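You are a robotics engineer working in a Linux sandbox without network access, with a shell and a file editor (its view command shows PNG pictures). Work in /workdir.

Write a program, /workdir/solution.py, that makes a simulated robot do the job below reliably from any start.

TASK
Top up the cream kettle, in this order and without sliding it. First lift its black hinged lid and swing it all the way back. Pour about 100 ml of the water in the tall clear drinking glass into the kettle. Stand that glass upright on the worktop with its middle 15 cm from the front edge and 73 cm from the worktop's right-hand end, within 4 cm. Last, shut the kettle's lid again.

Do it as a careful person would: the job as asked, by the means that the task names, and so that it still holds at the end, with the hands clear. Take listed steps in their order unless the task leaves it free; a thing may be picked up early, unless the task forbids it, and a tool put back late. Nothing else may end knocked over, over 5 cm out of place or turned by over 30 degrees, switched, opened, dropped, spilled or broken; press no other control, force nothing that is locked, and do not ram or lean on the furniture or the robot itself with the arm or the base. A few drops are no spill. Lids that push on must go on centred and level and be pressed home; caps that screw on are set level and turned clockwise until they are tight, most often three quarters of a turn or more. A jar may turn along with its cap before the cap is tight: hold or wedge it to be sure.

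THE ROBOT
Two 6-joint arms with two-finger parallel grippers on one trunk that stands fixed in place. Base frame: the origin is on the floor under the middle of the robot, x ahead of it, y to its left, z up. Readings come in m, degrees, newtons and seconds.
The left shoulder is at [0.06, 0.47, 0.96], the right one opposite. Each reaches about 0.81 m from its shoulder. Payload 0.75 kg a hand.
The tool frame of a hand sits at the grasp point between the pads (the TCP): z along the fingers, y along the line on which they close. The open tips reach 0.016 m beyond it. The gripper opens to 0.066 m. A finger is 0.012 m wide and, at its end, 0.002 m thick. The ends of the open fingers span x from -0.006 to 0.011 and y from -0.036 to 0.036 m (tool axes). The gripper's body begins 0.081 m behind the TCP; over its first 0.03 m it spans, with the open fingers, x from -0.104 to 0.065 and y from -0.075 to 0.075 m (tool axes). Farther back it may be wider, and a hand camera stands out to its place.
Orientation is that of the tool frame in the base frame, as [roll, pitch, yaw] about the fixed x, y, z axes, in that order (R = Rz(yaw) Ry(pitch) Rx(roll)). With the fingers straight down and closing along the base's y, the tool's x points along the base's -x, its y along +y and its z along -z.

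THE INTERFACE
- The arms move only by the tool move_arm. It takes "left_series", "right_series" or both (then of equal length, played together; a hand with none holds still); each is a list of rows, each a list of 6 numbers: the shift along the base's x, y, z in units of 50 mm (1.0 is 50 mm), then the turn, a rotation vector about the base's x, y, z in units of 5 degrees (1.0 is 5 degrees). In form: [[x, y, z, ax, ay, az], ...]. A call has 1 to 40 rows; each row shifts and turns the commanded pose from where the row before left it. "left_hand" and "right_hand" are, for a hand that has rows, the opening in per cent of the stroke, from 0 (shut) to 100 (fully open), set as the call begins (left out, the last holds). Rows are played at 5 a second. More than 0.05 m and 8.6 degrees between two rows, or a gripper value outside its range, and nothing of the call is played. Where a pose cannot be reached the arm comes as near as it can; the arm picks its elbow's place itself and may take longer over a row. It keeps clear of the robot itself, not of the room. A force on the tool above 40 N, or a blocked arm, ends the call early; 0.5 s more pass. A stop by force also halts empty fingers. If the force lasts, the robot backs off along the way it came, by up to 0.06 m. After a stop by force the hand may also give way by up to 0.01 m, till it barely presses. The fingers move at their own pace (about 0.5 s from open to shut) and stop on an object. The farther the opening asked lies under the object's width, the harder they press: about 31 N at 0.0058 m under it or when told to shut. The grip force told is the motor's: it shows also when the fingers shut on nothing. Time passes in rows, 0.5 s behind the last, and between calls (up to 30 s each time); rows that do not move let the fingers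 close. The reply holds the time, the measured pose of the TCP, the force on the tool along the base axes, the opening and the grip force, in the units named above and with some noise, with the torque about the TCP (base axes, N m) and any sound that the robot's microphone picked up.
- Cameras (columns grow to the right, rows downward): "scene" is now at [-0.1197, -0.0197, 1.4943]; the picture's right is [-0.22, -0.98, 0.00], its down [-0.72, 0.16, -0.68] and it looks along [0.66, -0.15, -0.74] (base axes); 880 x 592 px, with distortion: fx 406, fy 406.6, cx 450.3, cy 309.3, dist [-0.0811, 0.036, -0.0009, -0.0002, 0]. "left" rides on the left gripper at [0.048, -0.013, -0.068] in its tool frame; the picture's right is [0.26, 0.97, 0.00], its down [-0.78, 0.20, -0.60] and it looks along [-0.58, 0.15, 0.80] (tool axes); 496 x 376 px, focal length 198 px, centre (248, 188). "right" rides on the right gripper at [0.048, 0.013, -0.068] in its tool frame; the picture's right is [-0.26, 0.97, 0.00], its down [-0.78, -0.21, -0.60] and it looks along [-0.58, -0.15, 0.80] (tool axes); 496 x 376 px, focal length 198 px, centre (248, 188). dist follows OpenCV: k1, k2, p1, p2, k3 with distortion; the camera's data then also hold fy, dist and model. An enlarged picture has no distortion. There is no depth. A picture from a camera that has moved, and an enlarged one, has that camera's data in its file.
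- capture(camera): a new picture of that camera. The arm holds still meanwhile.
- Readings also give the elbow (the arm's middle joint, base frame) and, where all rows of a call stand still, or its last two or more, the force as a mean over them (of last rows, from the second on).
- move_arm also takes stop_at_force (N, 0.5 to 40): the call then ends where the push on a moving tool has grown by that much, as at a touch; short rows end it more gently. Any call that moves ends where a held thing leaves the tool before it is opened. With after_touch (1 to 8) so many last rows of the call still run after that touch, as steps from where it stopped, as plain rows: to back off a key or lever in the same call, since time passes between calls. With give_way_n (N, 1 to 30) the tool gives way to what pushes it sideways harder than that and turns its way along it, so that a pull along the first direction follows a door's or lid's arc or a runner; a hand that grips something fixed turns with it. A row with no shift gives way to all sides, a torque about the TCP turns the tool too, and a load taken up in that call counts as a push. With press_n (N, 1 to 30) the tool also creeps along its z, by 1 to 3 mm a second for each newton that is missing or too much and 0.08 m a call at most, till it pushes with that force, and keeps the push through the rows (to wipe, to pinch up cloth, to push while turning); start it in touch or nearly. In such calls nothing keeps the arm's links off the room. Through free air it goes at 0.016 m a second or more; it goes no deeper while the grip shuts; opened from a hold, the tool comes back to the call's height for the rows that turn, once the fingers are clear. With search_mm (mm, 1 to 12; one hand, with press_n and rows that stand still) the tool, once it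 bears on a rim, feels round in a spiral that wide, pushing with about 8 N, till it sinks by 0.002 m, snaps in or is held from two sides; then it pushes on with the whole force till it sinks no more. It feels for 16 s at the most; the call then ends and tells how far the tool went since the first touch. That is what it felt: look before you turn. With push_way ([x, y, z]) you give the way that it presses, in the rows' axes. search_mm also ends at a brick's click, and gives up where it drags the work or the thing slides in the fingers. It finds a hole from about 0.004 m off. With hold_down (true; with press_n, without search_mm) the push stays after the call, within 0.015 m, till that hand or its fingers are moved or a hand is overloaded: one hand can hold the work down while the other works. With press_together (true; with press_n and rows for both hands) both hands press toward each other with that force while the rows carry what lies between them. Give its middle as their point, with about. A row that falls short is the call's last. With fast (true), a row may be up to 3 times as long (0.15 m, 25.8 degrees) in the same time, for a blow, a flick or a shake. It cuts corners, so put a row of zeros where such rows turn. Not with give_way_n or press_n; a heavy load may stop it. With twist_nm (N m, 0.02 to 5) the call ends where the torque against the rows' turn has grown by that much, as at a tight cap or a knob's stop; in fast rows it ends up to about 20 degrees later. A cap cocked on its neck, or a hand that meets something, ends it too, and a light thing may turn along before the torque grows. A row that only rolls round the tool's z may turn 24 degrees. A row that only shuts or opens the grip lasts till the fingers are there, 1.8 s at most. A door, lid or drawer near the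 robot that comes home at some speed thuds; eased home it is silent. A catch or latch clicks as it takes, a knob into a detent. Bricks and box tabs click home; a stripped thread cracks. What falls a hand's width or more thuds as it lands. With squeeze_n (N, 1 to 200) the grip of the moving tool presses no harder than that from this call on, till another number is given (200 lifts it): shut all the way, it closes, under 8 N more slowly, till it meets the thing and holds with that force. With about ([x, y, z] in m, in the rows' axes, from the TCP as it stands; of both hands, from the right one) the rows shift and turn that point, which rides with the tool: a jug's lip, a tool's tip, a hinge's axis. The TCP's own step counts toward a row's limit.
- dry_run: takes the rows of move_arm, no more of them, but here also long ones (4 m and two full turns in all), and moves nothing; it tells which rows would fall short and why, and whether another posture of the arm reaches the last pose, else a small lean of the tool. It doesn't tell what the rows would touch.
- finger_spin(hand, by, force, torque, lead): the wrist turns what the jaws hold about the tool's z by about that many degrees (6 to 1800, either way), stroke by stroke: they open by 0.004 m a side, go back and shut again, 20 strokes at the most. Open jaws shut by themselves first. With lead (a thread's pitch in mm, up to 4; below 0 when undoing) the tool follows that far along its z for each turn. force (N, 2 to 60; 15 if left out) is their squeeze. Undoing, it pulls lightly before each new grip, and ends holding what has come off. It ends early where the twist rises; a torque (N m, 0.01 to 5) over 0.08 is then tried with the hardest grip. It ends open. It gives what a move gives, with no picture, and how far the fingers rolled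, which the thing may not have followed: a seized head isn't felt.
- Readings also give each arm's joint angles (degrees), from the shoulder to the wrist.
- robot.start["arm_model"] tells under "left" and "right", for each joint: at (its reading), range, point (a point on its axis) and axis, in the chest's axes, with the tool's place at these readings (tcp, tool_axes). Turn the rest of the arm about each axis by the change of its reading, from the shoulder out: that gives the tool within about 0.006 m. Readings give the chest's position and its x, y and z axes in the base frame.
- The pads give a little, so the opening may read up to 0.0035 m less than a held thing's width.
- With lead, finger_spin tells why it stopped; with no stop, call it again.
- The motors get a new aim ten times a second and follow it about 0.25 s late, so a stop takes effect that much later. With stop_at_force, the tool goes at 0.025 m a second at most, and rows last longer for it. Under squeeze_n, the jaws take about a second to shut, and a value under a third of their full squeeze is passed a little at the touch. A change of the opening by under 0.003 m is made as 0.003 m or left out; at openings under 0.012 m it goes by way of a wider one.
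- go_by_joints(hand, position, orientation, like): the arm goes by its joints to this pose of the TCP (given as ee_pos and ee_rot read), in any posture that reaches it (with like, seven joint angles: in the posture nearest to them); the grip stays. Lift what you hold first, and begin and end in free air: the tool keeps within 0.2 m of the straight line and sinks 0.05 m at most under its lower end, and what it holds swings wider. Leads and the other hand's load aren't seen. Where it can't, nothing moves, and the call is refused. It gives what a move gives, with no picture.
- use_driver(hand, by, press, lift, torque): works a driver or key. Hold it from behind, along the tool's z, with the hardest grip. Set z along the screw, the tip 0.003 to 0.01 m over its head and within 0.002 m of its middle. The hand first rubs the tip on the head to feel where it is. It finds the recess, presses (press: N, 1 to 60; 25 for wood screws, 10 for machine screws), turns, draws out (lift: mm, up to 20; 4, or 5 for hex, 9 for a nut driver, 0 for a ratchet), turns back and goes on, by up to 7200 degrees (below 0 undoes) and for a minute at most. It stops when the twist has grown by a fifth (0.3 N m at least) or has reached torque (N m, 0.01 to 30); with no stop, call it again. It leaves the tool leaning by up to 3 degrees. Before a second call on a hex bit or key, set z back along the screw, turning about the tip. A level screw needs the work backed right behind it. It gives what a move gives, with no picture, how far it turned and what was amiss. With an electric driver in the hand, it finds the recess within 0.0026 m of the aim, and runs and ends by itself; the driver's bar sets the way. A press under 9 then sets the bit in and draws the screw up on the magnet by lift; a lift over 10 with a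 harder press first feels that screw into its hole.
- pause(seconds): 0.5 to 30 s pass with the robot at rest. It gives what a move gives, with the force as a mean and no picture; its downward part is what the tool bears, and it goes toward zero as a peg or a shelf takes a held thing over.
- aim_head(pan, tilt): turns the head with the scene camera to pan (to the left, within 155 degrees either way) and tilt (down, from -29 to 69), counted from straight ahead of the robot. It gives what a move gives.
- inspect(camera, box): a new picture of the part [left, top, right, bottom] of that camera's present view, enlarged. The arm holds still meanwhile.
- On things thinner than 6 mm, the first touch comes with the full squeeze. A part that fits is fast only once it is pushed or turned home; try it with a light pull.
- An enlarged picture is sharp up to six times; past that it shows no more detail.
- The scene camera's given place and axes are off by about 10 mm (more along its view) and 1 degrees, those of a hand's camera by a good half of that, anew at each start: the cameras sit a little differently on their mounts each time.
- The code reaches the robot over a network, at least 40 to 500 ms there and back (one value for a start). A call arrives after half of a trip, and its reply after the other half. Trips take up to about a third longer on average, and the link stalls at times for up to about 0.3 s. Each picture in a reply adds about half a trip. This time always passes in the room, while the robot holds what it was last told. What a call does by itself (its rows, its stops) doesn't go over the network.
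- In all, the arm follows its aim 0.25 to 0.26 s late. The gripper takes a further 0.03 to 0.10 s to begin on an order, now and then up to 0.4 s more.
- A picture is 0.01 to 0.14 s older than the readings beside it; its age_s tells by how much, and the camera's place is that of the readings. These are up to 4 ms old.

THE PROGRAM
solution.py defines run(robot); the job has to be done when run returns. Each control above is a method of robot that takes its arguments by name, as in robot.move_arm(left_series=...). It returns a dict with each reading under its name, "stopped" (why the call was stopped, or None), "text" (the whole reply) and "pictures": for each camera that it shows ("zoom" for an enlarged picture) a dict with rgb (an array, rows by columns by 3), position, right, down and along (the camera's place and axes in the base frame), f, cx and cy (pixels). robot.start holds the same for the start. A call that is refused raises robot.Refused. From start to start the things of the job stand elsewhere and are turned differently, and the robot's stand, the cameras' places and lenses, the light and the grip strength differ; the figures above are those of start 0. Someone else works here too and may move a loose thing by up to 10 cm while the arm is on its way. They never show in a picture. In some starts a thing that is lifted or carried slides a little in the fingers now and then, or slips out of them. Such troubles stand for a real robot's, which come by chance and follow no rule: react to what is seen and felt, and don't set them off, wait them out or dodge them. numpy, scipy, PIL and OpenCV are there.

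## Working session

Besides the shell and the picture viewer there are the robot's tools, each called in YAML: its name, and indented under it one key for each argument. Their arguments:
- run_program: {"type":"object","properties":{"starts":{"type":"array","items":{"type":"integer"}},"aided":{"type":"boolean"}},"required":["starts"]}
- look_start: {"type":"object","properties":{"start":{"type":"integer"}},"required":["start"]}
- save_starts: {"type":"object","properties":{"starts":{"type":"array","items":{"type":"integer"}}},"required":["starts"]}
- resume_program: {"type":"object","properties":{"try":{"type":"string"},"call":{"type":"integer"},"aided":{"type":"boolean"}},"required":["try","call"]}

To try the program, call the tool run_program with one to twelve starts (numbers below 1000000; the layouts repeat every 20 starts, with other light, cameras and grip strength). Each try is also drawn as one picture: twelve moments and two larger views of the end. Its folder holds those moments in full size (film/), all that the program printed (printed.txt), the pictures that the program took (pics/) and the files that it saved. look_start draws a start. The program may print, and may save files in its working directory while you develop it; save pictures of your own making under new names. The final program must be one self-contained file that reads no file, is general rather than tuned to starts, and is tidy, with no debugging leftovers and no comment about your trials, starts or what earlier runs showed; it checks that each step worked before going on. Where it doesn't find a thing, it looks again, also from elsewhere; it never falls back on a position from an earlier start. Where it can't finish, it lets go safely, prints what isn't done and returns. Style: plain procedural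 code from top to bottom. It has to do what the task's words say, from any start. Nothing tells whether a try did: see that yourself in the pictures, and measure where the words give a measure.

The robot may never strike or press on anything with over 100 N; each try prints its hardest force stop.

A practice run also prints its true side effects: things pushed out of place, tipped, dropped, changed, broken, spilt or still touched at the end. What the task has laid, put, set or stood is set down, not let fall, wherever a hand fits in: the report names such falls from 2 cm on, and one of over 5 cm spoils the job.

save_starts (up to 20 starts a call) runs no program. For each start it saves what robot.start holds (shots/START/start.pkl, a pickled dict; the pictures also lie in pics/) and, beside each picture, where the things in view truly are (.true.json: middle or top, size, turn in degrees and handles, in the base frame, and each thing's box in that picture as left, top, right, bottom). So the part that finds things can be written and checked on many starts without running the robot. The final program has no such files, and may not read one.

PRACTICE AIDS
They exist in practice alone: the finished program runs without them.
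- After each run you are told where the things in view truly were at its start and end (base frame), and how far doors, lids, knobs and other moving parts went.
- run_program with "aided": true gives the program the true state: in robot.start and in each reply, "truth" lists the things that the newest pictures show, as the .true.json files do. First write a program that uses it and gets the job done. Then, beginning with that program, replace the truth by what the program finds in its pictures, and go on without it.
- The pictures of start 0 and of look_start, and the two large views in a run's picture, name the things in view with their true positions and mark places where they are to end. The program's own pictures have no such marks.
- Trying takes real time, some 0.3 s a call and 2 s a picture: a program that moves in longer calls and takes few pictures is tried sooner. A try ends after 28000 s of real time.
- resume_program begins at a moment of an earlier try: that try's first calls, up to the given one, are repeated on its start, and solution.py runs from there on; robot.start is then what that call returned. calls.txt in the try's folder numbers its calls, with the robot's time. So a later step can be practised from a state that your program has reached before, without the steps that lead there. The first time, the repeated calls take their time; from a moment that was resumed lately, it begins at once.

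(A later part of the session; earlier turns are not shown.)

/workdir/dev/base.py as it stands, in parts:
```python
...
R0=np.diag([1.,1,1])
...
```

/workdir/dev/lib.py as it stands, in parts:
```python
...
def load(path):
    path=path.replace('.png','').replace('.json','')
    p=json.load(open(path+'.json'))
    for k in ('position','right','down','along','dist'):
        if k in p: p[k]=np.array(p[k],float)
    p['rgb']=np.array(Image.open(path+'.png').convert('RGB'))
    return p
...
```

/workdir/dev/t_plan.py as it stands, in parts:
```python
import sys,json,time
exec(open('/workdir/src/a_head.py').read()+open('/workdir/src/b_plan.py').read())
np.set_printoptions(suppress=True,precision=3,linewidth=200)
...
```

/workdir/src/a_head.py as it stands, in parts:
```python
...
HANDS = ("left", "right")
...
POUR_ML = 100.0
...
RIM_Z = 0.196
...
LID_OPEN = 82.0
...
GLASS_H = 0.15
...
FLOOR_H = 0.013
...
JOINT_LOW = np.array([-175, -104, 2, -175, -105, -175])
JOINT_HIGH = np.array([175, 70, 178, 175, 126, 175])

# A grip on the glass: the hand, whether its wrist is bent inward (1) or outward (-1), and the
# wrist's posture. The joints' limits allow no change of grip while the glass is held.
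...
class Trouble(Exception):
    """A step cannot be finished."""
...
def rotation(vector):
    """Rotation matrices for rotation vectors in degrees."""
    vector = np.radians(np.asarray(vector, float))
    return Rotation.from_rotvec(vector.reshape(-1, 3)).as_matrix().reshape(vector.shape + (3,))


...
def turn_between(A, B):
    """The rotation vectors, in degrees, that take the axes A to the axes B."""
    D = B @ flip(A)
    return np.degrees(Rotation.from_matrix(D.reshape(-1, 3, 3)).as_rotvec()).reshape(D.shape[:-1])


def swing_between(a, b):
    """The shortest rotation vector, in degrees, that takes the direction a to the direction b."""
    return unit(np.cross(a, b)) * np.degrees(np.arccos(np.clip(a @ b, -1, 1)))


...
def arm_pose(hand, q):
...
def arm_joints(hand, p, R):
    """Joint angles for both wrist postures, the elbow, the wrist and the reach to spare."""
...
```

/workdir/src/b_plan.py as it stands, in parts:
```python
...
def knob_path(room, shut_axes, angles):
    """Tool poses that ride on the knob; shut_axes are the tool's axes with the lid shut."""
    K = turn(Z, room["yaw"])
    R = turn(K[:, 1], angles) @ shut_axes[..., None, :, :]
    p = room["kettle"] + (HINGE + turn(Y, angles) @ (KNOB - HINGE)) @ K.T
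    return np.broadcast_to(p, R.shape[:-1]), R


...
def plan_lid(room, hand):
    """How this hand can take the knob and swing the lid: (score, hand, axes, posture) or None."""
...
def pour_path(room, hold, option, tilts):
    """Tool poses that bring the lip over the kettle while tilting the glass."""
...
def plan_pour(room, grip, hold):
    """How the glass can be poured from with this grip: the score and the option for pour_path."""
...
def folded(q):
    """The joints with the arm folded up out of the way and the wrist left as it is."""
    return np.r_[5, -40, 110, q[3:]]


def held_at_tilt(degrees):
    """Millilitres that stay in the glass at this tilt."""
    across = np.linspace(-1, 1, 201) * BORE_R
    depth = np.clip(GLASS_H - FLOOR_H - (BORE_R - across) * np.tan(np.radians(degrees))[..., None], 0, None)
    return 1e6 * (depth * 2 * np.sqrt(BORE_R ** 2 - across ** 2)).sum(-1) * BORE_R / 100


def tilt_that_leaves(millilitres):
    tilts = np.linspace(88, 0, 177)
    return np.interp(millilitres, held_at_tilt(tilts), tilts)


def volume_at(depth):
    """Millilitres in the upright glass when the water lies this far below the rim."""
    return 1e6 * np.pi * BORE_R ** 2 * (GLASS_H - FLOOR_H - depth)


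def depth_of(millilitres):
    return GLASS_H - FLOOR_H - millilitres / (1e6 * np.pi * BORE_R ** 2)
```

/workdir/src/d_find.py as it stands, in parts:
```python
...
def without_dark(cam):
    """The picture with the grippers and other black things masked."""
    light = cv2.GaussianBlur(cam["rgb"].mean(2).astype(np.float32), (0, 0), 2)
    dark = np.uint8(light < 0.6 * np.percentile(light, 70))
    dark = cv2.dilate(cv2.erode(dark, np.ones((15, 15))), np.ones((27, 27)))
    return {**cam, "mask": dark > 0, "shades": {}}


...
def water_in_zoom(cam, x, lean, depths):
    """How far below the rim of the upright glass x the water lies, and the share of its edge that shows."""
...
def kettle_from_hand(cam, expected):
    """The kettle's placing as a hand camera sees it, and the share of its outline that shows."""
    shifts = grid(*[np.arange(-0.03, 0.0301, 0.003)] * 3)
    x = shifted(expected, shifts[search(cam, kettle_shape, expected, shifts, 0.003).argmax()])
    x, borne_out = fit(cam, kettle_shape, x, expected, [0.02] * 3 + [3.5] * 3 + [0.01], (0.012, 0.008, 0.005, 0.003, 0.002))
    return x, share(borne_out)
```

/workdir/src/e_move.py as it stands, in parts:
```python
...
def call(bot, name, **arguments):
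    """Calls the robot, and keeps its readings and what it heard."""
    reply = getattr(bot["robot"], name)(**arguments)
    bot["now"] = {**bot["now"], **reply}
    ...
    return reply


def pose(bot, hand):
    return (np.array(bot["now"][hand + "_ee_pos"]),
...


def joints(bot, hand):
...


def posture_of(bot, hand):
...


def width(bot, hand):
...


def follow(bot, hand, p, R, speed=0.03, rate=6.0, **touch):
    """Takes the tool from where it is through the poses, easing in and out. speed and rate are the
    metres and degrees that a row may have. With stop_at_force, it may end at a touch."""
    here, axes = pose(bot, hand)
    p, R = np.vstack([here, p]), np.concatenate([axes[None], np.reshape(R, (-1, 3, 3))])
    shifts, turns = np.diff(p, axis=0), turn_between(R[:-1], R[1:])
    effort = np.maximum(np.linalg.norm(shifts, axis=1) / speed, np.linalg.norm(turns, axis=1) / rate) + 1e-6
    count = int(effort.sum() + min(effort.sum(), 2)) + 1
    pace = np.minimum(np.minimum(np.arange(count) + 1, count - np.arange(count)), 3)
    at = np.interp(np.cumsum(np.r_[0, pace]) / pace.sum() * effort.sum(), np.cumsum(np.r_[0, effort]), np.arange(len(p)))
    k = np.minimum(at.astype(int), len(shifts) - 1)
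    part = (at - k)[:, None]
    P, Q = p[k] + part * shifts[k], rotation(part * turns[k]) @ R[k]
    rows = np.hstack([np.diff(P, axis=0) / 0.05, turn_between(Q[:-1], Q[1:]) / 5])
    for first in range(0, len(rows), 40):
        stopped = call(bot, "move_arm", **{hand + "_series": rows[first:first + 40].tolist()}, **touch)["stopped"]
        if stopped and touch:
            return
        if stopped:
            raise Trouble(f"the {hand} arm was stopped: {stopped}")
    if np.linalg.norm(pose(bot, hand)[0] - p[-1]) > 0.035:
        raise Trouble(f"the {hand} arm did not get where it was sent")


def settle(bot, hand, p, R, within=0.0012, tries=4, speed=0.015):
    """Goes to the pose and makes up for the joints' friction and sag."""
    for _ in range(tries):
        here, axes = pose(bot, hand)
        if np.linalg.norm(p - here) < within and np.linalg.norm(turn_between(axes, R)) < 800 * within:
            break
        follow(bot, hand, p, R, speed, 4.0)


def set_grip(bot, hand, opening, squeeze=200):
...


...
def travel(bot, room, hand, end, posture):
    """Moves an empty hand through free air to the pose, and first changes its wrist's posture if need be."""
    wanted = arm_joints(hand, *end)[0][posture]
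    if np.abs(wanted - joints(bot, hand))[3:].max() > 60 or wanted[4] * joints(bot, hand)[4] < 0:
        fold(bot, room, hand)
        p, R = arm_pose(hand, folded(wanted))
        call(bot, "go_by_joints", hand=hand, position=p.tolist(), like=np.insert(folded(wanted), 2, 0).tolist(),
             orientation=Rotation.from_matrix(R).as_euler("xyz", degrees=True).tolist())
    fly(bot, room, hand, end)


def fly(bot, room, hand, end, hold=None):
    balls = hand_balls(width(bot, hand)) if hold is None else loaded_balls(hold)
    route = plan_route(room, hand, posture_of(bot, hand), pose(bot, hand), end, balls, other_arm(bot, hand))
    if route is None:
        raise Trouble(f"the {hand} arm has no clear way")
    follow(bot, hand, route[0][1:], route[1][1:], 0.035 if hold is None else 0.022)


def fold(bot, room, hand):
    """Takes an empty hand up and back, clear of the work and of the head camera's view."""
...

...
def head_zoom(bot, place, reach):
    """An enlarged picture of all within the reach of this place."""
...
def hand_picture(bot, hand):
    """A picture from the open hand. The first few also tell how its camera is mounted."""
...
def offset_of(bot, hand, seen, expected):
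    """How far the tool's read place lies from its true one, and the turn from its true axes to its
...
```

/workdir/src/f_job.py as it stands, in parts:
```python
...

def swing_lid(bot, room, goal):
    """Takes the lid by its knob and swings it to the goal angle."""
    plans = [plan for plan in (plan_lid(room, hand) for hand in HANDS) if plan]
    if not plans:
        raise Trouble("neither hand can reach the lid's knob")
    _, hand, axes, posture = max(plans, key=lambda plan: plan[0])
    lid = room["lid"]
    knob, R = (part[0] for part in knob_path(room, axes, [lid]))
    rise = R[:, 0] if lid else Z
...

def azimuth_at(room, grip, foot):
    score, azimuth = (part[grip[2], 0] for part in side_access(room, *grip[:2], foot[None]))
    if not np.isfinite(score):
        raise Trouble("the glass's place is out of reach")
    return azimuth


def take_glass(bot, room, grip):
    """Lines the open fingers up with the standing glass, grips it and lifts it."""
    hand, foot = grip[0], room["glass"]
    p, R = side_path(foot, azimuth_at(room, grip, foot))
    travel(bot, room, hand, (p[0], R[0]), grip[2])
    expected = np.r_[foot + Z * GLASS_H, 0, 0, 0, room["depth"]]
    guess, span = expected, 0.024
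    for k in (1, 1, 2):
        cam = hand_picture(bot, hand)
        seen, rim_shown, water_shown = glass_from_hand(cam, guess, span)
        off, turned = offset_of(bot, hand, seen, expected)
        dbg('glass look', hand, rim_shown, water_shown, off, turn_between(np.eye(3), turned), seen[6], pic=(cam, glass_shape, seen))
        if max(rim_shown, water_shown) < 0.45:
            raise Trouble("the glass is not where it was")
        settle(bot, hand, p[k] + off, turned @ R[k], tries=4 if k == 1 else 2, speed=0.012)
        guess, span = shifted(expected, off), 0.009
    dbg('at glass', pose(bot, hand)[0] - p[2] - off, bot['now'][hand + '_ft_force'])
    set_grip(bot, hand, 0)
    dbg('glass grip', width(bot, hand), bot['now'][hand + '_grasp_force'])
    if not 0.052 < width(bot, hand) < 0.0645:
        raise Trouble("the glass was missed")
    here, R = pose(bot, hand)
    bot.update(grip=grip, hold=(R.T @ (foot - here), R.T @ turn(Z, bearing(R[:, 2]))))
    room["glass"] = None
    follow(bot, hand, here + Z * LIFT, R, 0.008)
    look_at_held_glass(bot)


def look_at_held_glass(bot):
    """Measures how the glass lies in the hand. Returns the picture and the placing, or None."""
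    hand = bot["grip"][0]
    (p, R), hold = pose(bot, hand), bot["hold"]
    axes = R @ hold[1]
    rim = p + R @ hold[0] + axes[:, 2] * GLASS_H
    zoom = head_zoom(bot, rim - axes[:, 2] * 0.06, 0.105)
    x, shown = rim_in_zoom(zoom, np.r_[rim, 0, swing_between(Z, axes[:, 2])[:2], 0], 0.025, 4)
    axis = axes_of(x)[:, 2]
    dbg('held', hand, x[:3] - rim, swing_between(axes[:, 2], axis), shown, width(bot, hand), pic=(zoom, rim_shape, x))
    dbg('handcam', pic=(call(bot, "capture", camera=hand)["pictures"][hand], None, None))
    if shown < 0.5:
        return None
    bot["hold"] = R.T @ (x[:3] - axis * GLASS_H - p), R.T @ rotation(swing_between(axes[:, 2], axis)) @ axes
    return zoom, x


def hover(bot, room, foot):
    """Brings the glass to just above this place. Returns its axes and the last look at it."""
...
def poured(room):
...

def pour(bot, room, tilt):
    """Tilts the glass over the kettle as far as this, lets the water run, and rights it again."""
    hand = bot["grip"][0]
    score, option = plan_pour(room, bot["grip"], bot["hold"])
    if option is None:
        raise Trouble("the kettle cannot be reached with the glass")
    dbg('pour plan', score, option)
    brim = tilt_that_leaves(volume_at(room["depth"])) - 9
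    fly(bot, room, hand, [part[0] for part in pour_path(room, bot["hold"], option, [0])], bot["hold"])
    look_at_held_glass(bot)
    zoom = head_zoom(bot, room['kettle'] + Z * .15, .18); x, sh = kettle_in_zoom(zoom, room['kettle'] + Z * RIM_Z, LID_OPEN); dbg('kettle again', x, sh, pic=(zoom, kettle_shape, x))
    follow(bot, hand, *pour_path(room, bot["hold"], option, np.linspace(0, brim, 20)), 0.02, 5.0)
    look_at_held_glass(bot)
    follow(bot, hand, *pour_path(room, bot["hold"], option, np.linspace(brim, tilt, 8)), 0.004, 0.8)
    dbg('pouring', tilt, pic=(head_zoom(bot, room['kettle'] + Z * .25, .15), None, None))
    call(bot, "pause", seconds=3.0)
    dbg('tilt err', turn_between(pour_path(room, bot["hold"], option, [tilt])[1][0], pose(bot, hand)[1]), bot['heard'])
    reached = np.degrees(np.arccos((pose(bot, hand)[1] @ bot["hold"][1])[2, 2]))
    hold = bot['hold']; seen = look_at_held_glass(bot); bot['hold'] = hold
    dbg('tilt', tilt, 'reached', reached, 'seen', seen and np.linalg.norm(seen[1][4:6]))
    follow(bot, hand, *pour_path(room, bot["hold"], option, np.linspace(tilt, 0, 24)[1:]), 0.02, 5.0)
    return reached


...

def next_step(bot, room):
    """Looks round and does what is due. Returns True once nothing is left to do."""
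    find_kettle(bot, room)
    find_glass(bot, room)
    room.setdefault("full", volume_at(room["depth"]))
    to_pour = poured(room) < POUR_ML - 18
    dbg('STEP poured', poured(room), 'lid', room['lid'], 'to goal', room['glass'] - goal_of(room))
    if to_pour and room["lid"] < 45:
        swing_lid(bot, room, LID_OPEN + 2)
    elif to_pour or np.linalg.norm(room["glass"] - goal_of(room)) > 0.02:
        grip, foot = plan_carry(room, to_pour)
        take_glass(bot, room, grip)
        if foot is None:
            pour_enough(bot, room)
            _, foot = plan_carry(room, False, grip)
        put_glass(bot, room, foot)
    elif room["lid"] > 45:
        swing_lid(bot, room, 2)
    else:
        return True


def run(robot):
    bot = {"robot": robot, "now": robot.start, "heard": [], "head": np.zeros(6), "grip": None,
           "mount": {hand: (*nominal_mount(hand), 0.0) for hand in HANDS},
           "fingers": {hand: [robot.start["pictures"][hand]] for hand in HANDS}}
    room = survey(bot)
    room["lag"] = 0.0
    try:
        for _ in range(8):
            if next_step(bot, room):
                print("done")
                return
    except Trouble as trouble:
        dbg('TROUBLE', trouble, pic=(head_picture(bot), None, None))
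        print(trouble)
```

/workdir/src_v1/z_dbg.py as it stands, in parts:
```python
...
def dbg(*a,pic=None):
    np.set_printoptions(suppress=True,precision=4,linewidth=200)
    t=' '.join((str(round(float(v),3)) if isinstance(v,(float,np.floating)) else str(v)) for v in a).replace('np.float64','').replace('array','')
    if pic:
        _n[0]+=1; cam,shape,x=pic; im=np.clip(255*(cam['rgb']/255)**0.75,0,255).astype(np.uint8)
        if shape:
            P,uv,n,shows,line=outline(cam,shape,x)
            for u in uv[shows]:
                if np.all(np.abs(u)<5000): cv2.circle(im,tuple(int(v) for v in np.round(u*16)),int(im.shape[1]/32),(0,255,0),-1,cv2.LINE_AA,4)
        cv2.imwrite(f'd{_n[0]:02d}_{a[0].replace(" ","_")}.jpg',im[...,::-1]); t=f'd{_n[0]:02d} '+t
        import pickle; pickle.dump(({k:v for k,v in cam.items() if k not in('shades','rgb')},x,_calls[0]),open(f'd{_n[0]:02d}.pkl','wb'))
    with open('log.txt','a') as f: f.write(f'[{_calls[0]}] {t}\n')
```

```bash
cd /workdir/dev && cat > a_fric.py <<'E'
from lib import *
for s in (0,1,2):
    L=pickle.load(open(f'../runs/012_start{s}/fric.pkl','rb'))
    for c,h in enumerate(HANDS):
        l=[x for x in L if x[0]==h]; qc=np.array([x[1] for x in l]); qm=np.array([x[2] for x in l]); e=qc-qm
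        print(s,h,qc[1].round(),'fk err',np.abs(np.array([arm_pose(h,x[2])[0]-x[3][0] for x in l])).max(0))
        d=np.r_[np.zeros((1,6)),np.sign(np.diff(qc,axis=0))]
        if s==0 and c==0:
            for k in range(len(l)): print(k,''.join('+' if v>0 else '-' for v in d[k]),e[k].round(2),l[k][4])
        idx=np.array([k for k in range(2,47) if (k-2)%5>=3])
        for j in range(6):
            up=e[idx,j][d[idx,j]>0]; dn=e[idx,j][d[idx,j]<0]
            print('   j',j,'b %.2f mid %.2f sd %.2f %.2f'%((up.mean()-dn.mean())/2,(up.mean()+dn.mean())/2,up.std(),dn.std()),'| folded',e[0,j].round(2),e[-1,j].round(2))
E
python3 a_fric.py
```

```text
0 left [  77.    6.   68.  -62.   75. -114.] fk err [0.0007 0.0007 0.0008]
0 ------ [ 0.1  -0.8   0.1  -0.74 -0.14 -0.15] [7.6, -3.5, 9.0]
1 ++---- [ 0.21 -0.31 -0.63 -0.34 -0.14  0.05] [-2.7, 15.8, -11.6]
2 -+++-- [-0.19 -0.01 -0.43 -0.04 -0.04 -0.65] [-0.8, -2.4, 7.4]
3 -+++-- [-0.19 -0.21 -0.03 -0.04 -0.14 -0.35] [-0.6, -2.2, 6.3]
4 -+++-- [ 0.01 -0.21 -0.03 -0.24 -0.04  0.05] [-1.2, -0.2, 5.3]
5 -+++-- [ 0.01  0.09 -0.43 -0.14  0.16 -0.25] [-0.4, -3.5, 7.3]
6 -+++-- [-0.09 -0.01 -0.33 -0.04 -0.04 -0.35] [-0.6, -3.1, 7.0]
7 +---++ [ 0.11 -0.71 -0.93 -0.24  0.16 -0.15] [-1.3, 13.2, -9.2]
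8 +---++ [ 0.21 -1.51 -0.73 -0.54  0.16  0.35] [0.6, 7.2, -8.0]
9 +---++ [ 0.11 -2.21 -0.73 -0.34  0.06  0.15] [1.2, 1.6, -8.8]
10 +---++ [ 0.01 -2.41 -0.23 -0.54 -0.24  0.45] [1.7, -2.7, -5.5]
11 +---++ [ 0.01 -2.21 -0.63 -0.54 -0.24  0.45] [2.0, 1.1, -8.5]
12 -+--++ [-0.39 -1.41 -0.63 -0.34 -0.04  0.15] [-0.2, 4.2, -7.7]
13 -+--++ [-0.49 -0.71 -0.73 -0.34 -0.14  0.35] [-2.8, 12.8, -10.5]
14 -+--++ [-0.29 -0.11 -1.03 -0.34  0.26  0.05] [-4.1, 17.0, -11.2]
15 -+--++ [-0.29 -0.41 -0.43 -0.44 -0.04  0.45] [-5.2, 17.2, -11.5]
16 -+--++ [-0.29 -0.21 -0.83 -0.34  0.26  0.05] [-3.6, 11.6, -6.4]
17 +-++-- [ 0.01 -0.91 -0.33  0.36 -0.34 -0.65] [3.0, -8.6, 8.1]
18 +-++-- [ 0.01 -1.71  0.27 -0.04 -0.64 -0.25] [2.7, -13.2, 9.7]
19 +-++-- [ 0.11 -2.01  0.07 -0.14 -0.34 -0.05] [4.7, -18.6, 9.9]
20 +-++-- [ 0.01 -2.31  0.37  0.06 -0.54 -0.05] [3.9, -18.8, 9.7]
21 +-++-- [ 0.01 -2.31  0.27  0.36 -0.44 -0.35] [4.6, -19.0, 10.9]
22 +--+-- [ 0.21 -2.41 -0.33 -0.24 -0.54 -0.15] [-0.5, -0.8, -6.0]
23 +--+-- [ 0.21 -2.01 -0.93 -0.14 -0.24 -0.15] [-1.0, -0.6, -6.4]
24 +--+-- [ 0.41 -2.51 -0.23 -0.24 -0.14  0.05] [-0.4, 0.6, -7.8]
25 +--+-- [ 0.21 -2.51 -0.03 -0.34 -0.54  0.15] [-0.9, -0.6, -7.1]
26 +--+-- [ 0.21 -2.31 -0.13 -0.04 -0.54  0.15] [-0.9, 0.5, -6.8]
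27 -++-++ [ 0.01 -1.61  0.37 -0.64  0.16  0.45] [2.4, -13.5, 10.1]
28 -++-++ [ 0.01 -0.91  0.57 -0.64  0.16  0.75] [1.5, -7.5, 8.2]
29 -++-++ [-0.09 -0.21  0.07 -0.34  0.36  0.25] [1.1, -1.2, 4.6]
30 -++-++ [-0.09 -0.61  0.67 -0.54  0.06  0.65] [0.5, 0.4, 3.0]
31 -++-++ [ 0.01 -0.21  0.47 -0.84  0.26  0.75] [1.6, -1.9, 5.4]
32 +-+--+ [ 0.11 -1.51  0.37 -0.34 -0.64  0.35] [1.7, -12.3, 8.7]
33 +-+--+ [ 0.31 -1.91  0.07 -0.54 -0.34  0.25] [4.1, -17.7, 10.5]
34 +-+--+ [ 0.21 -2.01  0.07 -0.64 -0.34  0.15] [3.1, -18.2, 10.9]
35 +-+--+ [ 0.01 -2.11  0.27 -0.44 -0.54  0.15] [2.7, -17.4, 10.2]
36 +-+--+ [ 0.11 -1.91 -0.13 -0.24 -0.44  0.15] [1.4, -17.0, 9.9]
37 -+-++- [-0.09 -0.61 -0.63 -0.14  0.16 -0.05] [-1.5, 11.2, -10.1]
38 -+-++- [-0.19 -0.01 -1.13  0.26  0.26 -0.35] [-1.9, 15.0, -12.2]
39 -+-++- [-0.29 -0.11 -1.13  0.06  0.06 -0.45] [-3.7, 15.7, -12.0]
40 -+-++- [-0.29  0.09 -1.23  0.06  0.26 -0.35] [-3.1, 15.9, -12.5]
41 -+-++- [-0.09 -0.01 -1.33 -0.24  0.36 -0.55] [-3.6, 15.3, -10.7]
42 ++-+-+ [ 0.11 -0.21 -0.73 -0.14 -0.44  0.15] [-3.3, 13.4, -9.3]
43 ++-+-+ [ 0.01 -0.01 -1.03 -0.04 -0.54 -0.05] [-5.4, 16.5, -10.6]
44 ++-+-+ [ 0.21  0.09 -1.33  0.06 -0.14 -0.25] [-3.0, 11.9, -6.1]
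45 ++-+-+ [ 0.11 -0.41 -0.53 -0.14 -0.64  0.45] [-2.2, 18.5, -11.0]
46 ++-+-+ [ 0.01 -0.91  0.47 -0.24 -1.14  0.95] [-3.3, 17.6, -10.6]
47 --+-+- [-0.2  -0.7   0.   -0.44  0.36  0.15] [8.0, 0.0, 7.9]
   j 0 b 0.11 mid -0.04 sd 0.08 0.12 | folded 0.1 -0.2
   j 1 b 1.00 mid -1.26 sd 0.31 0.17 | folded -0.8 -0.7
   j 2 b 0.32 mid -0.17 sd 0.37 0.52 | folded 0.1 0.0
   j 3 b 0.21 mid -0.28 sd 0.19 0.17 | folded -0.74 -0.44
   j 4 b 0.28 mid -0.19 sd 0.22 0.33 | folded -0.14 0.36
   j 5 b 0.33 mid 0.12 sd 0.27 0.24 | folded -0.15 0.15
0 right [ 77.   6.  68. 118. -75.  66.] fk err [0.0005 0.0006 0.0008]
   j 0 b 0.19 mid -0.02 sd 0.11 0.12 | folded 0.2 -0.2
   j 1 b 0.80 mid -1.21 sd 0.14 0.11 | folded -0.8 -0.7
   j 2 b 0.42 mid -0.23 sd 0.25 0.34 | folded -0.6 -0.1
   j 3 b 0.23 mid -0.32 sd 0.16 0.17 | folded -0.34 -0.04
   j 4 b 0.21 mid 0.15 sd 0.21 0.22 | folded -0.06 -0.16
   j 5 b 0.22 mid 0.05 sd 0.21 0.22 | folded 0.05 -0.05
1 left [  77.    6.   68.  -62.   75. -114.] fk err [0.0005 0.0005 0.0006]
   j 0 b 0.19 mid -0.01 sd 0.13 0.08 | folded 0.3 -0.4
   j 1 b 1.07 mid -1.23 sd 0.30 0.21 | folded -0.9 -1.1
   j 2 b 0.35 mid -0.32 sd 0.48 0.20 | folded 0.2 0.1
   j 3 b 0.14 mid -0.28 sd 0.13 0.12 | folded -0.84 -0.24
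   j 4 b 0.28 mid -0.15 sd 0.19 0.20 | folded -0.34 0.06
   j 5 b 0.03 mid 0.04 sd 0.16 0.18 | folded -0.05 -0.15
1 right [ 77.   6.  68. 118. -75.  66.] fk err [0.0007 0.0006 0.0007]
   j 0 b 0.15 mid -0.01 sd 0.10 0.09 | folded 0.1 0.0
   j 1 b 0.96 mid -1.12 sd 0.17 0.16 | folded -0.7 -0.9
   j 2 b 0.52 mid -0.43 sd 0.19 0.19 | folded -0.9 0.2
   j 3 b 0.18 mid -0.24 sd 0.14 0.15 | folded -0.24 -0.34
   j 4 b 0.29 mid 0.07 sd 0.11 0.17 | folded -0.36 -0.36
   j 5 b 0.14 mid 0.00 sd 0.21 0.15 | folded 0.15 0.15
2 left [  77.    6.   68.  -62.   75. -114.] fk err [0.0005 0.0006 0.0006]
   j 0 b 0.19 mid -0.04 sd 0.12 0.09 | folded 0.1 -0.4
   j 1 b 0.95 mid -1.05 sd 0.23 0.15 | folded -0.9 -0.8
   j 2 b 0.47 mid -0.54 sd 0.25 0.40 | folded 0.2 0.1
   j 3 b 0.18 mid -0.24 sd 0.13 0.16 | folded -0.44 -0.24
   j 4 b 0.34 mid -0.01 sd 0.16 0.19 | folded -0.54 0.16
   j 5 b 0.14 mid -0.02 sd 0.26 0.15 | folded -0.25 -0.05
2 right [ 77.   6.  68. 118. -75.  66.] fk err [0.0006 0.0007 0.0007]
   j 0 b 0.18 mid 0.03 sd 0.13 0.05 | folded 0.0 -0.1
   j 1 b 0.89 mid -1.14 sd 0.23 0.20 | folded -0.7 -0.7
   j 2 b 0.59 mid -0.50 sd 0.31 0.25 | folded -0.8 0.1
   j 3 b 0.27 mid -0.22 sd 0.24 0.10 | folded -0.04 -0.34
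   j 4 b 0.20 mid 0.01 sd 0.27 0.18 | folded -0.16 -0.36
   j 5 b 0.15 mid -0.08 sd 0.16 0.30 | folded 0.05 0.25
```

```bash
cd /workdir
python3 - <<'E'
s=open('src/a_head.py').read()
s=s.replace('''JOINT_HIGH = np.array([175, 70, 178, 175, 126, 175])
''','''JOINT_HIGH = np.array([175, 70, 178, 175, 126, 175])
JOINT_PLAY = np.array([0.14, 0.85, 0.38, 0.15, 0.2, 0.12])  # degrees by which friction holds a joint back
''')
open('src/a_head.py','w').write(s)
s=open('src/e_move.py').read()
a=s.index('def follow'); b=s.index('def settle')
s=s[:a]+'''def against_friction(bot, hand, p, R):
    """The path with each joint sent ahead by its play wherever it turns back."""
    q = arm_joints(hand, p, R)[0][posture_of(bot, hand)]
    p, R, first = p.copy(), R.copy(), bot["play"][hand]
    for k in range(1, len(p)):
        bot["play"][hand] = np.clip(bot["play"][hand] + np.clip((q[k] - q[k - 1]) / 0.03, -1, 1), -1, 1)
        plain, ahead = arm_pose(hand, q[k]), arm_pose(hand, q[k] + JOINT_PLAY * (bot["play"][hand] - first))
        p[k], R[k] = p[k] + ahead[0] - plain[0], ahead[1] @ plain[1].T @ R[k]
    return p, R


def follow(bot, hand, p, R, speed=0.03, rate=6.0, **touch):
    """Takes the tool from where it is through the poses, easing in and out. speed and rate are the
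    metres and degrees that a row may have. With stop_at_force, it may end at a touch."""
    here, axes = pose(bot, hand)
    p, R = np.vstack([here, p]), np.concatenate([axes[None], np.reshape(R, (-1, 3, 3))])
    shifts, turns = np.diff(p, axis=0), turn_between(R[:-1], R[1:])
    effort = np.maximum(np.linalg.norm(shifts, axis=1) / speed, np.linalg.norm(turns, axis=1) / rate) + 1e-6
    count = int(effort.sum()) + 3
    pace = np.minimum(np.minimum(np.arange(count) + 1, count - np.arange(count)), 3)
    at = np.interp(np.cumsum(np.r_[0, pace]) / pace.sum() * effort.sum(), np.cumsum(np.r_[0, effort]), np.arange(len(p)))
    k = np.minimum(at.astype(int), len(shifts) - 1)
    part = (at - k)[:, None]
    P, Q = against_friction(bot, hand, p[k] + part * shifts[k], rotation(part * turns[k]) @ R[k])
    rows = np.hstack([np.diff(P, axis=0) / 0.05, turn_between(Q[:-1], Q[1:]) / 5])
    for first in range(0, len(rows), 40):
        stopped = call(bot, "move_arm", **{hand + "_series": rows[first:first + 40].tolist()}, **touch)["stopped"]
        if stopped:
            bot["play"][hand] = np.array([0, 1, 1, 0, 0, 0.0])
            if touch:
                return
            raise Trouble(f"the {hand} arm was stopped: {stopped}")
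    dbg_move(bot, hand, here, axes, p[-1], R[-1])
    if np.linalg.norm(pose(bot, hand)[0] - p[-1]) > 0.035:
        raise Trouble(f"the {hand} arm did not get where it was sent")


'''+s[b:]
s=s.replace('''        p, R = arm_pose(hand, folded(wanted))
''','''        p, R = arm_pose(hand, folded(wanted))
        bot["play"][hand] = np.clip(bot["play"][hand] + folded(wanted) - joints(bot, hand), -1, 1)
''')
s=s.replace("0.035 if hold is None else 0.022","0.03 if hold is None else 0.022")
open('src/e_move.py','w').write(s)

s=open('src/f_job.py').read()
a=s.index('def swing_lid'); b=s.index('def azimuth_at')
s=s[:a]+'''def reach_for_knob(bot, room, above):
    """Brings an open hand to the lid's knob, or so far above it. Returns the hand and a function
    that gives its poses for a swing of the lid from there to some angle."""
    plans = [plan for plan in (plan_lid(room, hand) for hand in HANDS) if plan]
    if not plans:
        raise Trouble("neither hand can reach the lid's knob")
    _, hand, axes, posture = max(plans, key=lambda plan: plan[0])
    lid = room["lid"]
    knob, R = (part[0] for part in knob_path(room, axes, [lid]))
    rise = R[:, 0] if lid else Z
    expected = np.r_[room["kettle"] + Z * RIM_Z, room["yaw"], 0, 0, lid]
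    travel(bot, room, hand, (knob - R[:, 2] * 0.06 + rise * 0.035, R), posture)
    for back, up in ((0.04, 0.025), (0, above)):
        cam = hand_picture(bot, hand)
        seen, shown = kettle_from_hand(cam, expected)
        off, turned = offset_of(bot, hand, seen, expected)
        dbg('knob look', hand, shown, off, turn_between(np.eye(3), turned), pic=(cam, kettle_shape, seen))
        if shown < (0.35 if lid else 0.5):
            raise Trouble("the kettle is not where it was")
        settle(bot, hand, knob + off - R[:, 2] * back + rise * up, turned @ R, 0.003 if up else 0.0012)
    here, held = pose(bot, hand)

    def swing_to(angle):
        p, Q = knob_path(room, axes, np.linspace(lid, angle, 22)[1:])
        return here + (p - knob) @ turned.T, turned @ Q @ R.T @ turned.T @ held

    return hand, swing_to


def leave_lid(bot, room, hand):
    here, R = pose(bot, hand)
    follow(bot, hand, here - R[:, 2] * 0.06 + R[:, 0] * 0.025, R)
    dbg('released', bot['heard']); bot['heard'] = []
    fold(bot, room, hand)


def open_lid(bot, room):
    """Lifts the lid by its knob and swings it back to its stop."""
    hand, swing_to = reach_for_knob(bot, room, 0)
    set_grip(bot, hand, 0, 4)
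    dbg('knob grip', width(bot, hand))
    if not 0.012 < width(bot, hand) < 0.03:
        raise Trouble("the lid's knob was missed")
    p, R = swing_to(room["swing"])
    room["swing"] += 3
    follow(bot, hand, p, R, 0.01, 3.5)
    dbg('swung', (pose(bot, hand)[0] - p[-1]) @ R[-1] * 1000, width(bot, hand))
    settle(bot, hand, p[-1], R[-1], 0.003, 2)
    dbg('swung', (pose(bot, hand)[0] - p[-1]) @ R[-1] * 1000, width(bot, hand))
    set_grip(bot, hand, 100)
    room["lid"] = LID_OPEN
    leave_lid(bot, room, hand)


def shut_lid(bot, room):
    """Tips the lid forward with the open fingers, which cannot drag the kettle, till it sinks shut."""
    hand, swing_to = reach_for_knob(bot, room, 0.006)
    follow(bot, hand, *swing_to(35), 0.006, 3.0)
    room["lid"] = 0.0
    leave_lid(bot, room, hand)


'''+s[b:]
s=s.replace("swing_lid(bot, room, LID_OPEN + 2)","open_lid(bot, room)").replace("swing_lid(bot, room, 2)","shut_lid(bot, room)")
s=s.replace('''    room["lag"] = 0.0
''','''    room.update(lag=0.0, swing=LID_OPEN - 1)
''')
s=s.replace('''"grip": None,
''','''"grip": None,
           "play": {hand: np.zeros(6) for hand in HANDS},
''')
a=s.index('def pour('); b=s.index('def next_step')
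s=s[:a]+'''def pour(bot, room, option, hold, tilt):
    """Tilts the glass over the kettle as far as this, lets the water run, and rights it again."""
    hand = bot["grip"][0]
    brim = min(tilt_that_leaves(volume_at(room["depth"])), tilt) - 6
    follow(bot, hand, *pour_path(room, hold, option, np.linspace(0, brim, 20)), 0.02, 5.0)
    p, R = pour_path(room, hold, option, np.linspace(brim, tilt, 8))
    follow(bot, hand, p, R, 0.004, 0.8)
    dbg('pouring', tilt, pic=(head_zoom(bot, room['kettle'] + Z * .25, .15), None, None))
    call(bot, "pause", seconds=3.0)
    reached = np.degrees(np.arccos((pose(bot, hand)[1] @ hold[1])[2, 2]))
    dbg('tilt', tilt, 'reached', reached, pose(bot, hand)[0] - p[-1], bot['heard'])
    follow(bot, hand, *pour_path(room, hold, option, np.linspace(tilt, 0, 24)[1:]), 0.02, 5.0)
    return reached


def pour_enough(bot, room):
    """Pours in stages, and reads the water level above the worktop after each."""
    hand, hold = bot["grip"][0], None
    score, option = plan_pour(room, bot["grip"], bot["hold"])
    if option is None:
        raise Trouble("the kettle cannot be reached with the glass")
    dbg('pour plan', score, option)
    while poured(room) < POUR_ML - 10:
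        fly(bot, room, hand, [part[0] for part in pour_path(room, hold or bot["hold"], option, [0])], bot["hold"])
        look_at_held_glass(bot)
        if hold: dbg('hold change', bot['hold'][0] - hold[0], swing_between(hold[1][:, 2], bot['hold'][1][:, 2]))
        hold = hold or bot["hold"]
        aim = POUR_ML if poured(room) > 30 else 0.75 * POUR_ML
        reached = pour(bot, room, option, hold, tilt_that_leaves(room["full"] - aim) + room["lag"])
        likely = depth_of(held_at_tilt(reached - room["lag"]))
        room["depth"] = max(room["depth"], likely)
        _, look = hover(bot, room, room["stood"])
        if look:
            zoom = without_dark(look[0])
            x, shown = water_in_zoom(zoom, look[1], 1, (likely - 0.012, min(likely + 0.012, GLASS_H - FLOOR_H)))
            dbg('level', shown, 'likely', volume_at(likely), 'seen', volume_at(x[6]), pic=({**zoom, 'rgb': zoom['rgb'] * np.where(zoom['mask'][..., None], [1, .5, .5], 1)}, glass_shape, x))
            if shown > 0.3:
                room["depth"] = x[6]
                room["lag"] = reached - tilt_that_leaves(volume_at(x[6]))
        dbg('poured', poured(room), 'lag', room['lag'])


'''+s[b:]
s=s.replace('''    dbg('handcam', pic=(call(bot, "capture", camera=hand)["pictures"][hand], None, None))
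''','')
s=s.replace('''bot['now'][hand + '_ft_force'])
    look_at_held_glass(bot)
    set_grip(bot, hand, 100)''','''bot['now'][hand + '_ft_force'])
    set_grip(bot, hand, 100)''')
open('src/f_job.py','w').write(s)
s=open('src/d_find.py').read()
s=s.replace("light < 0.6 * np.percentile(light, 70)","light < 0.45 * np.percentile(light, 70)")
open('src/d_find.py','w').write(s)
s=open('src/z_dbg.py').read()
s+='''def dbg_move(bot,hand,p0,R0,p,R):
    k=posture_of(bot,hand); q0,q1,q=(arm_joints(hand,*x)[0][k] for x in ((p0,R0),(p,R),pose(bot,hand)))
    with open('moves.txt','a') as f: f.write(f"[{_calls[0]}] {hand} d {np.linalg.norm(p-p0)*1000:.0f} err {((pose(bot,hand)[0]-p)*1000).round(1)} q {q.round()[:3]} dq {(q1-q0).round(1)} qerr {(q-q1).round(2)} play {bot['play'][hand].round(1)}\\n")
'''
s=s.replace("pickle.dump(({k:v for k,v in cam.items() if k not in('shades','rgb')},x,_calls[0])","pickle.dump(({k:(np.uint8(v) if k=='rgb' else v) for k,v in cam.items() if k!='shades'},x,_calls[0])")
open('src/z_dbg.py','w').write(s)
E
src/mk.sh && df -h /workdir | tail -1
```

```text
/dev/vda        252G  1.9G   80G   3% /
```

run_program:
  starts: [1,2]

```text
start 1: the program ran to its end; ended at 212 s after 112 calls; force stops 0; side effects: none; picture: runs/013_start1/film.png
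truly, at the start (base frame, m): kettle lid middle [0.432, -0.031, 1.109], turned to -0.0 degrees (shut 0.0, open 82.0); tall glass middle [0.346, -0.356, 0.985], turned 45.0 degrees; kettle middle [0.441, -0.058, 1.008], turned -70.0 degrees; deep worktop top [0.62, 0.12, 0.91], turned -90.0 degrees; dirty teaspoon middle [0.55, 0.34, 0.917], turned -78.0 degrees; dirty cereal bowl middle [0.652, 0.482, 0.95], turned -90.0 degrees; kettle switch middle [0.358, -0.113, 0.932], turned to -0.0 degrees (shut 0.0, open 14.0); dirty side plate middle [0.655, 0.485, 0.92], turned -50.0 degrees; dish towel middle [0.645, -0.372, 0.914], its own corners [[0.511, -0.21, 0.913], [0.521, -0.544, 0.913], [0.779, -0.533, 0.913], [0.767, -0.199, 0.914]], 99% lying open; cutlery drawer middle [0.443, 0.534, 0.748], slid to 0.0 (shut 0.0, open 0.4); dirty mug middle [0.665, 0.325, 0.957], turned -140.0 degrees
truly, at the end (base frame, m): kettle lid middle [0.43, -0.028, 1.109], turned to -0.0 degrees (shut 0.0, open 82.0); tall glass middle [0.384, 0.15, 0.985], turned 99.0 degrees; kettle middle [0.438, -0.055, 1.008], turned -72.0 degrees; deep worktop top [0.62, 0.12, 0.91], turned -90.0 degrees
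truly, parts that move: kettle lid turns from 0 (shut) to 82 (open) degrees: -0 at the start, -0 to 81.9 on the way, -0 at the end; kettle switch turns from 0 (shut) to 14 (open) degrees: -0 at the start, -0 to -0 on the way, 0 at the end; cutlery drawer slides from 0 (shut) to 400 (open) mm: 0 at the start, 0 to 0 on the way, 0 at the end; tea drawer slides from 0 (shut) to 400 (open) mm: 0 at the start, 0 to 0 on the way, 0 at the end
done

start 2: the program ran to its end; ended at 172 s after 94 calls; force stops 1, the hardest at 40 N; side effects: spilled 12 ml or g; shelf highball glass is still touched; something was spilt; picture: runs/013_start2/film.png
truly, at the start (base frame, m): kettle lid middle [0.423, 0.02, 1.109], turned to -0.0 degrees (shut 0.0, open 82.0); tall glass middle [0.411, -0.327, 0.985], turned -132.0 degrees; kettle middle [0.449, 0.008, 1.008], turned -24.0 degrees; deep worktop top [0.62, 0.17, 0.91], turned -90.0 degrees; dirty teaspoon middle [0.55, 0.39, 0.917], turned -78.0 degrees; dirty cereal bowl middle [0.652, 0.532, 0.95], turned -90.0 degrees; dirty side plate middle [0.655, 0.535, 0.92], turned -50.0 degrees; dirty mug middle [0.665, 0.375, 0.957], turned -140.0 degrees; dish towel middle [0.645, -0.322, 0.914], its own corners [[0.511, -0.16, 0.913], [0.521, -0.494, 0.913], [0.779, -0.483, 0.913], [0.767, -0.149, 0.914]], 99% lying open; cutlery drawer middle [0.443, 0.584, 0.748], slid to 0.0 (shut 0.0, open 0.4)
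truly, at the end (base frame, m): kettle lid middle [0.424, 0.019, 1.109], turned to -0.0 degrees (shut 0.0, open 82.0); tall glass middle [0.328, -0.217, 0.986], turned -135.0 degrees; kettle middle [0.449, 0.007, 1.008], turned -25.0 degrees; deep worktop top [0.62, 0.17, 0.91], turned -90.0 degrees; kettle switch middle [0.431, -0.09, 0.932], turned to 0.0 degrees (shut 0.0, open 14.0); tea drawer middle [0.44, -0.111, 0.747], slid to 0.0 (shut 0.0, open 0.4); dish towel middle [0.645, -0.322, 0.914], its own corners [[0.511, -0.16, 0.913], [0.521, -0.494, 0.913], [0.779, -0.483, 0.913], [0.767, -0.149, 0.914]], 99% lying open; tea mug middle [0.665, 0.04, 0.957], turned 140.0 degrees
truly, parts that move: kettle lid turns from 0 (shut) to 82 (open) degrees: -0 at the start, -0 to 77.7 on the way, -0 at the end; cutlery drawer slides from 0 (shut) to 400 (open) mm: 0 at the start, 0 to 0 on the way, 0 at the end; kettle switch turns from 0 (shut) to 14 (open) degrees: -0 at the start, -0 to -0 on the way, 0 at the end; tea drawer slides from 0 (shut) to 400 (open) mm: 0 at the start, 0 to 0 on the way, 0 at the end
the left arm was stopped: stopped in row 3 (left hand): the force on the tool passed its limit at 40 N (the readings are from after the stop); the commanded pose is now the measured one
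```

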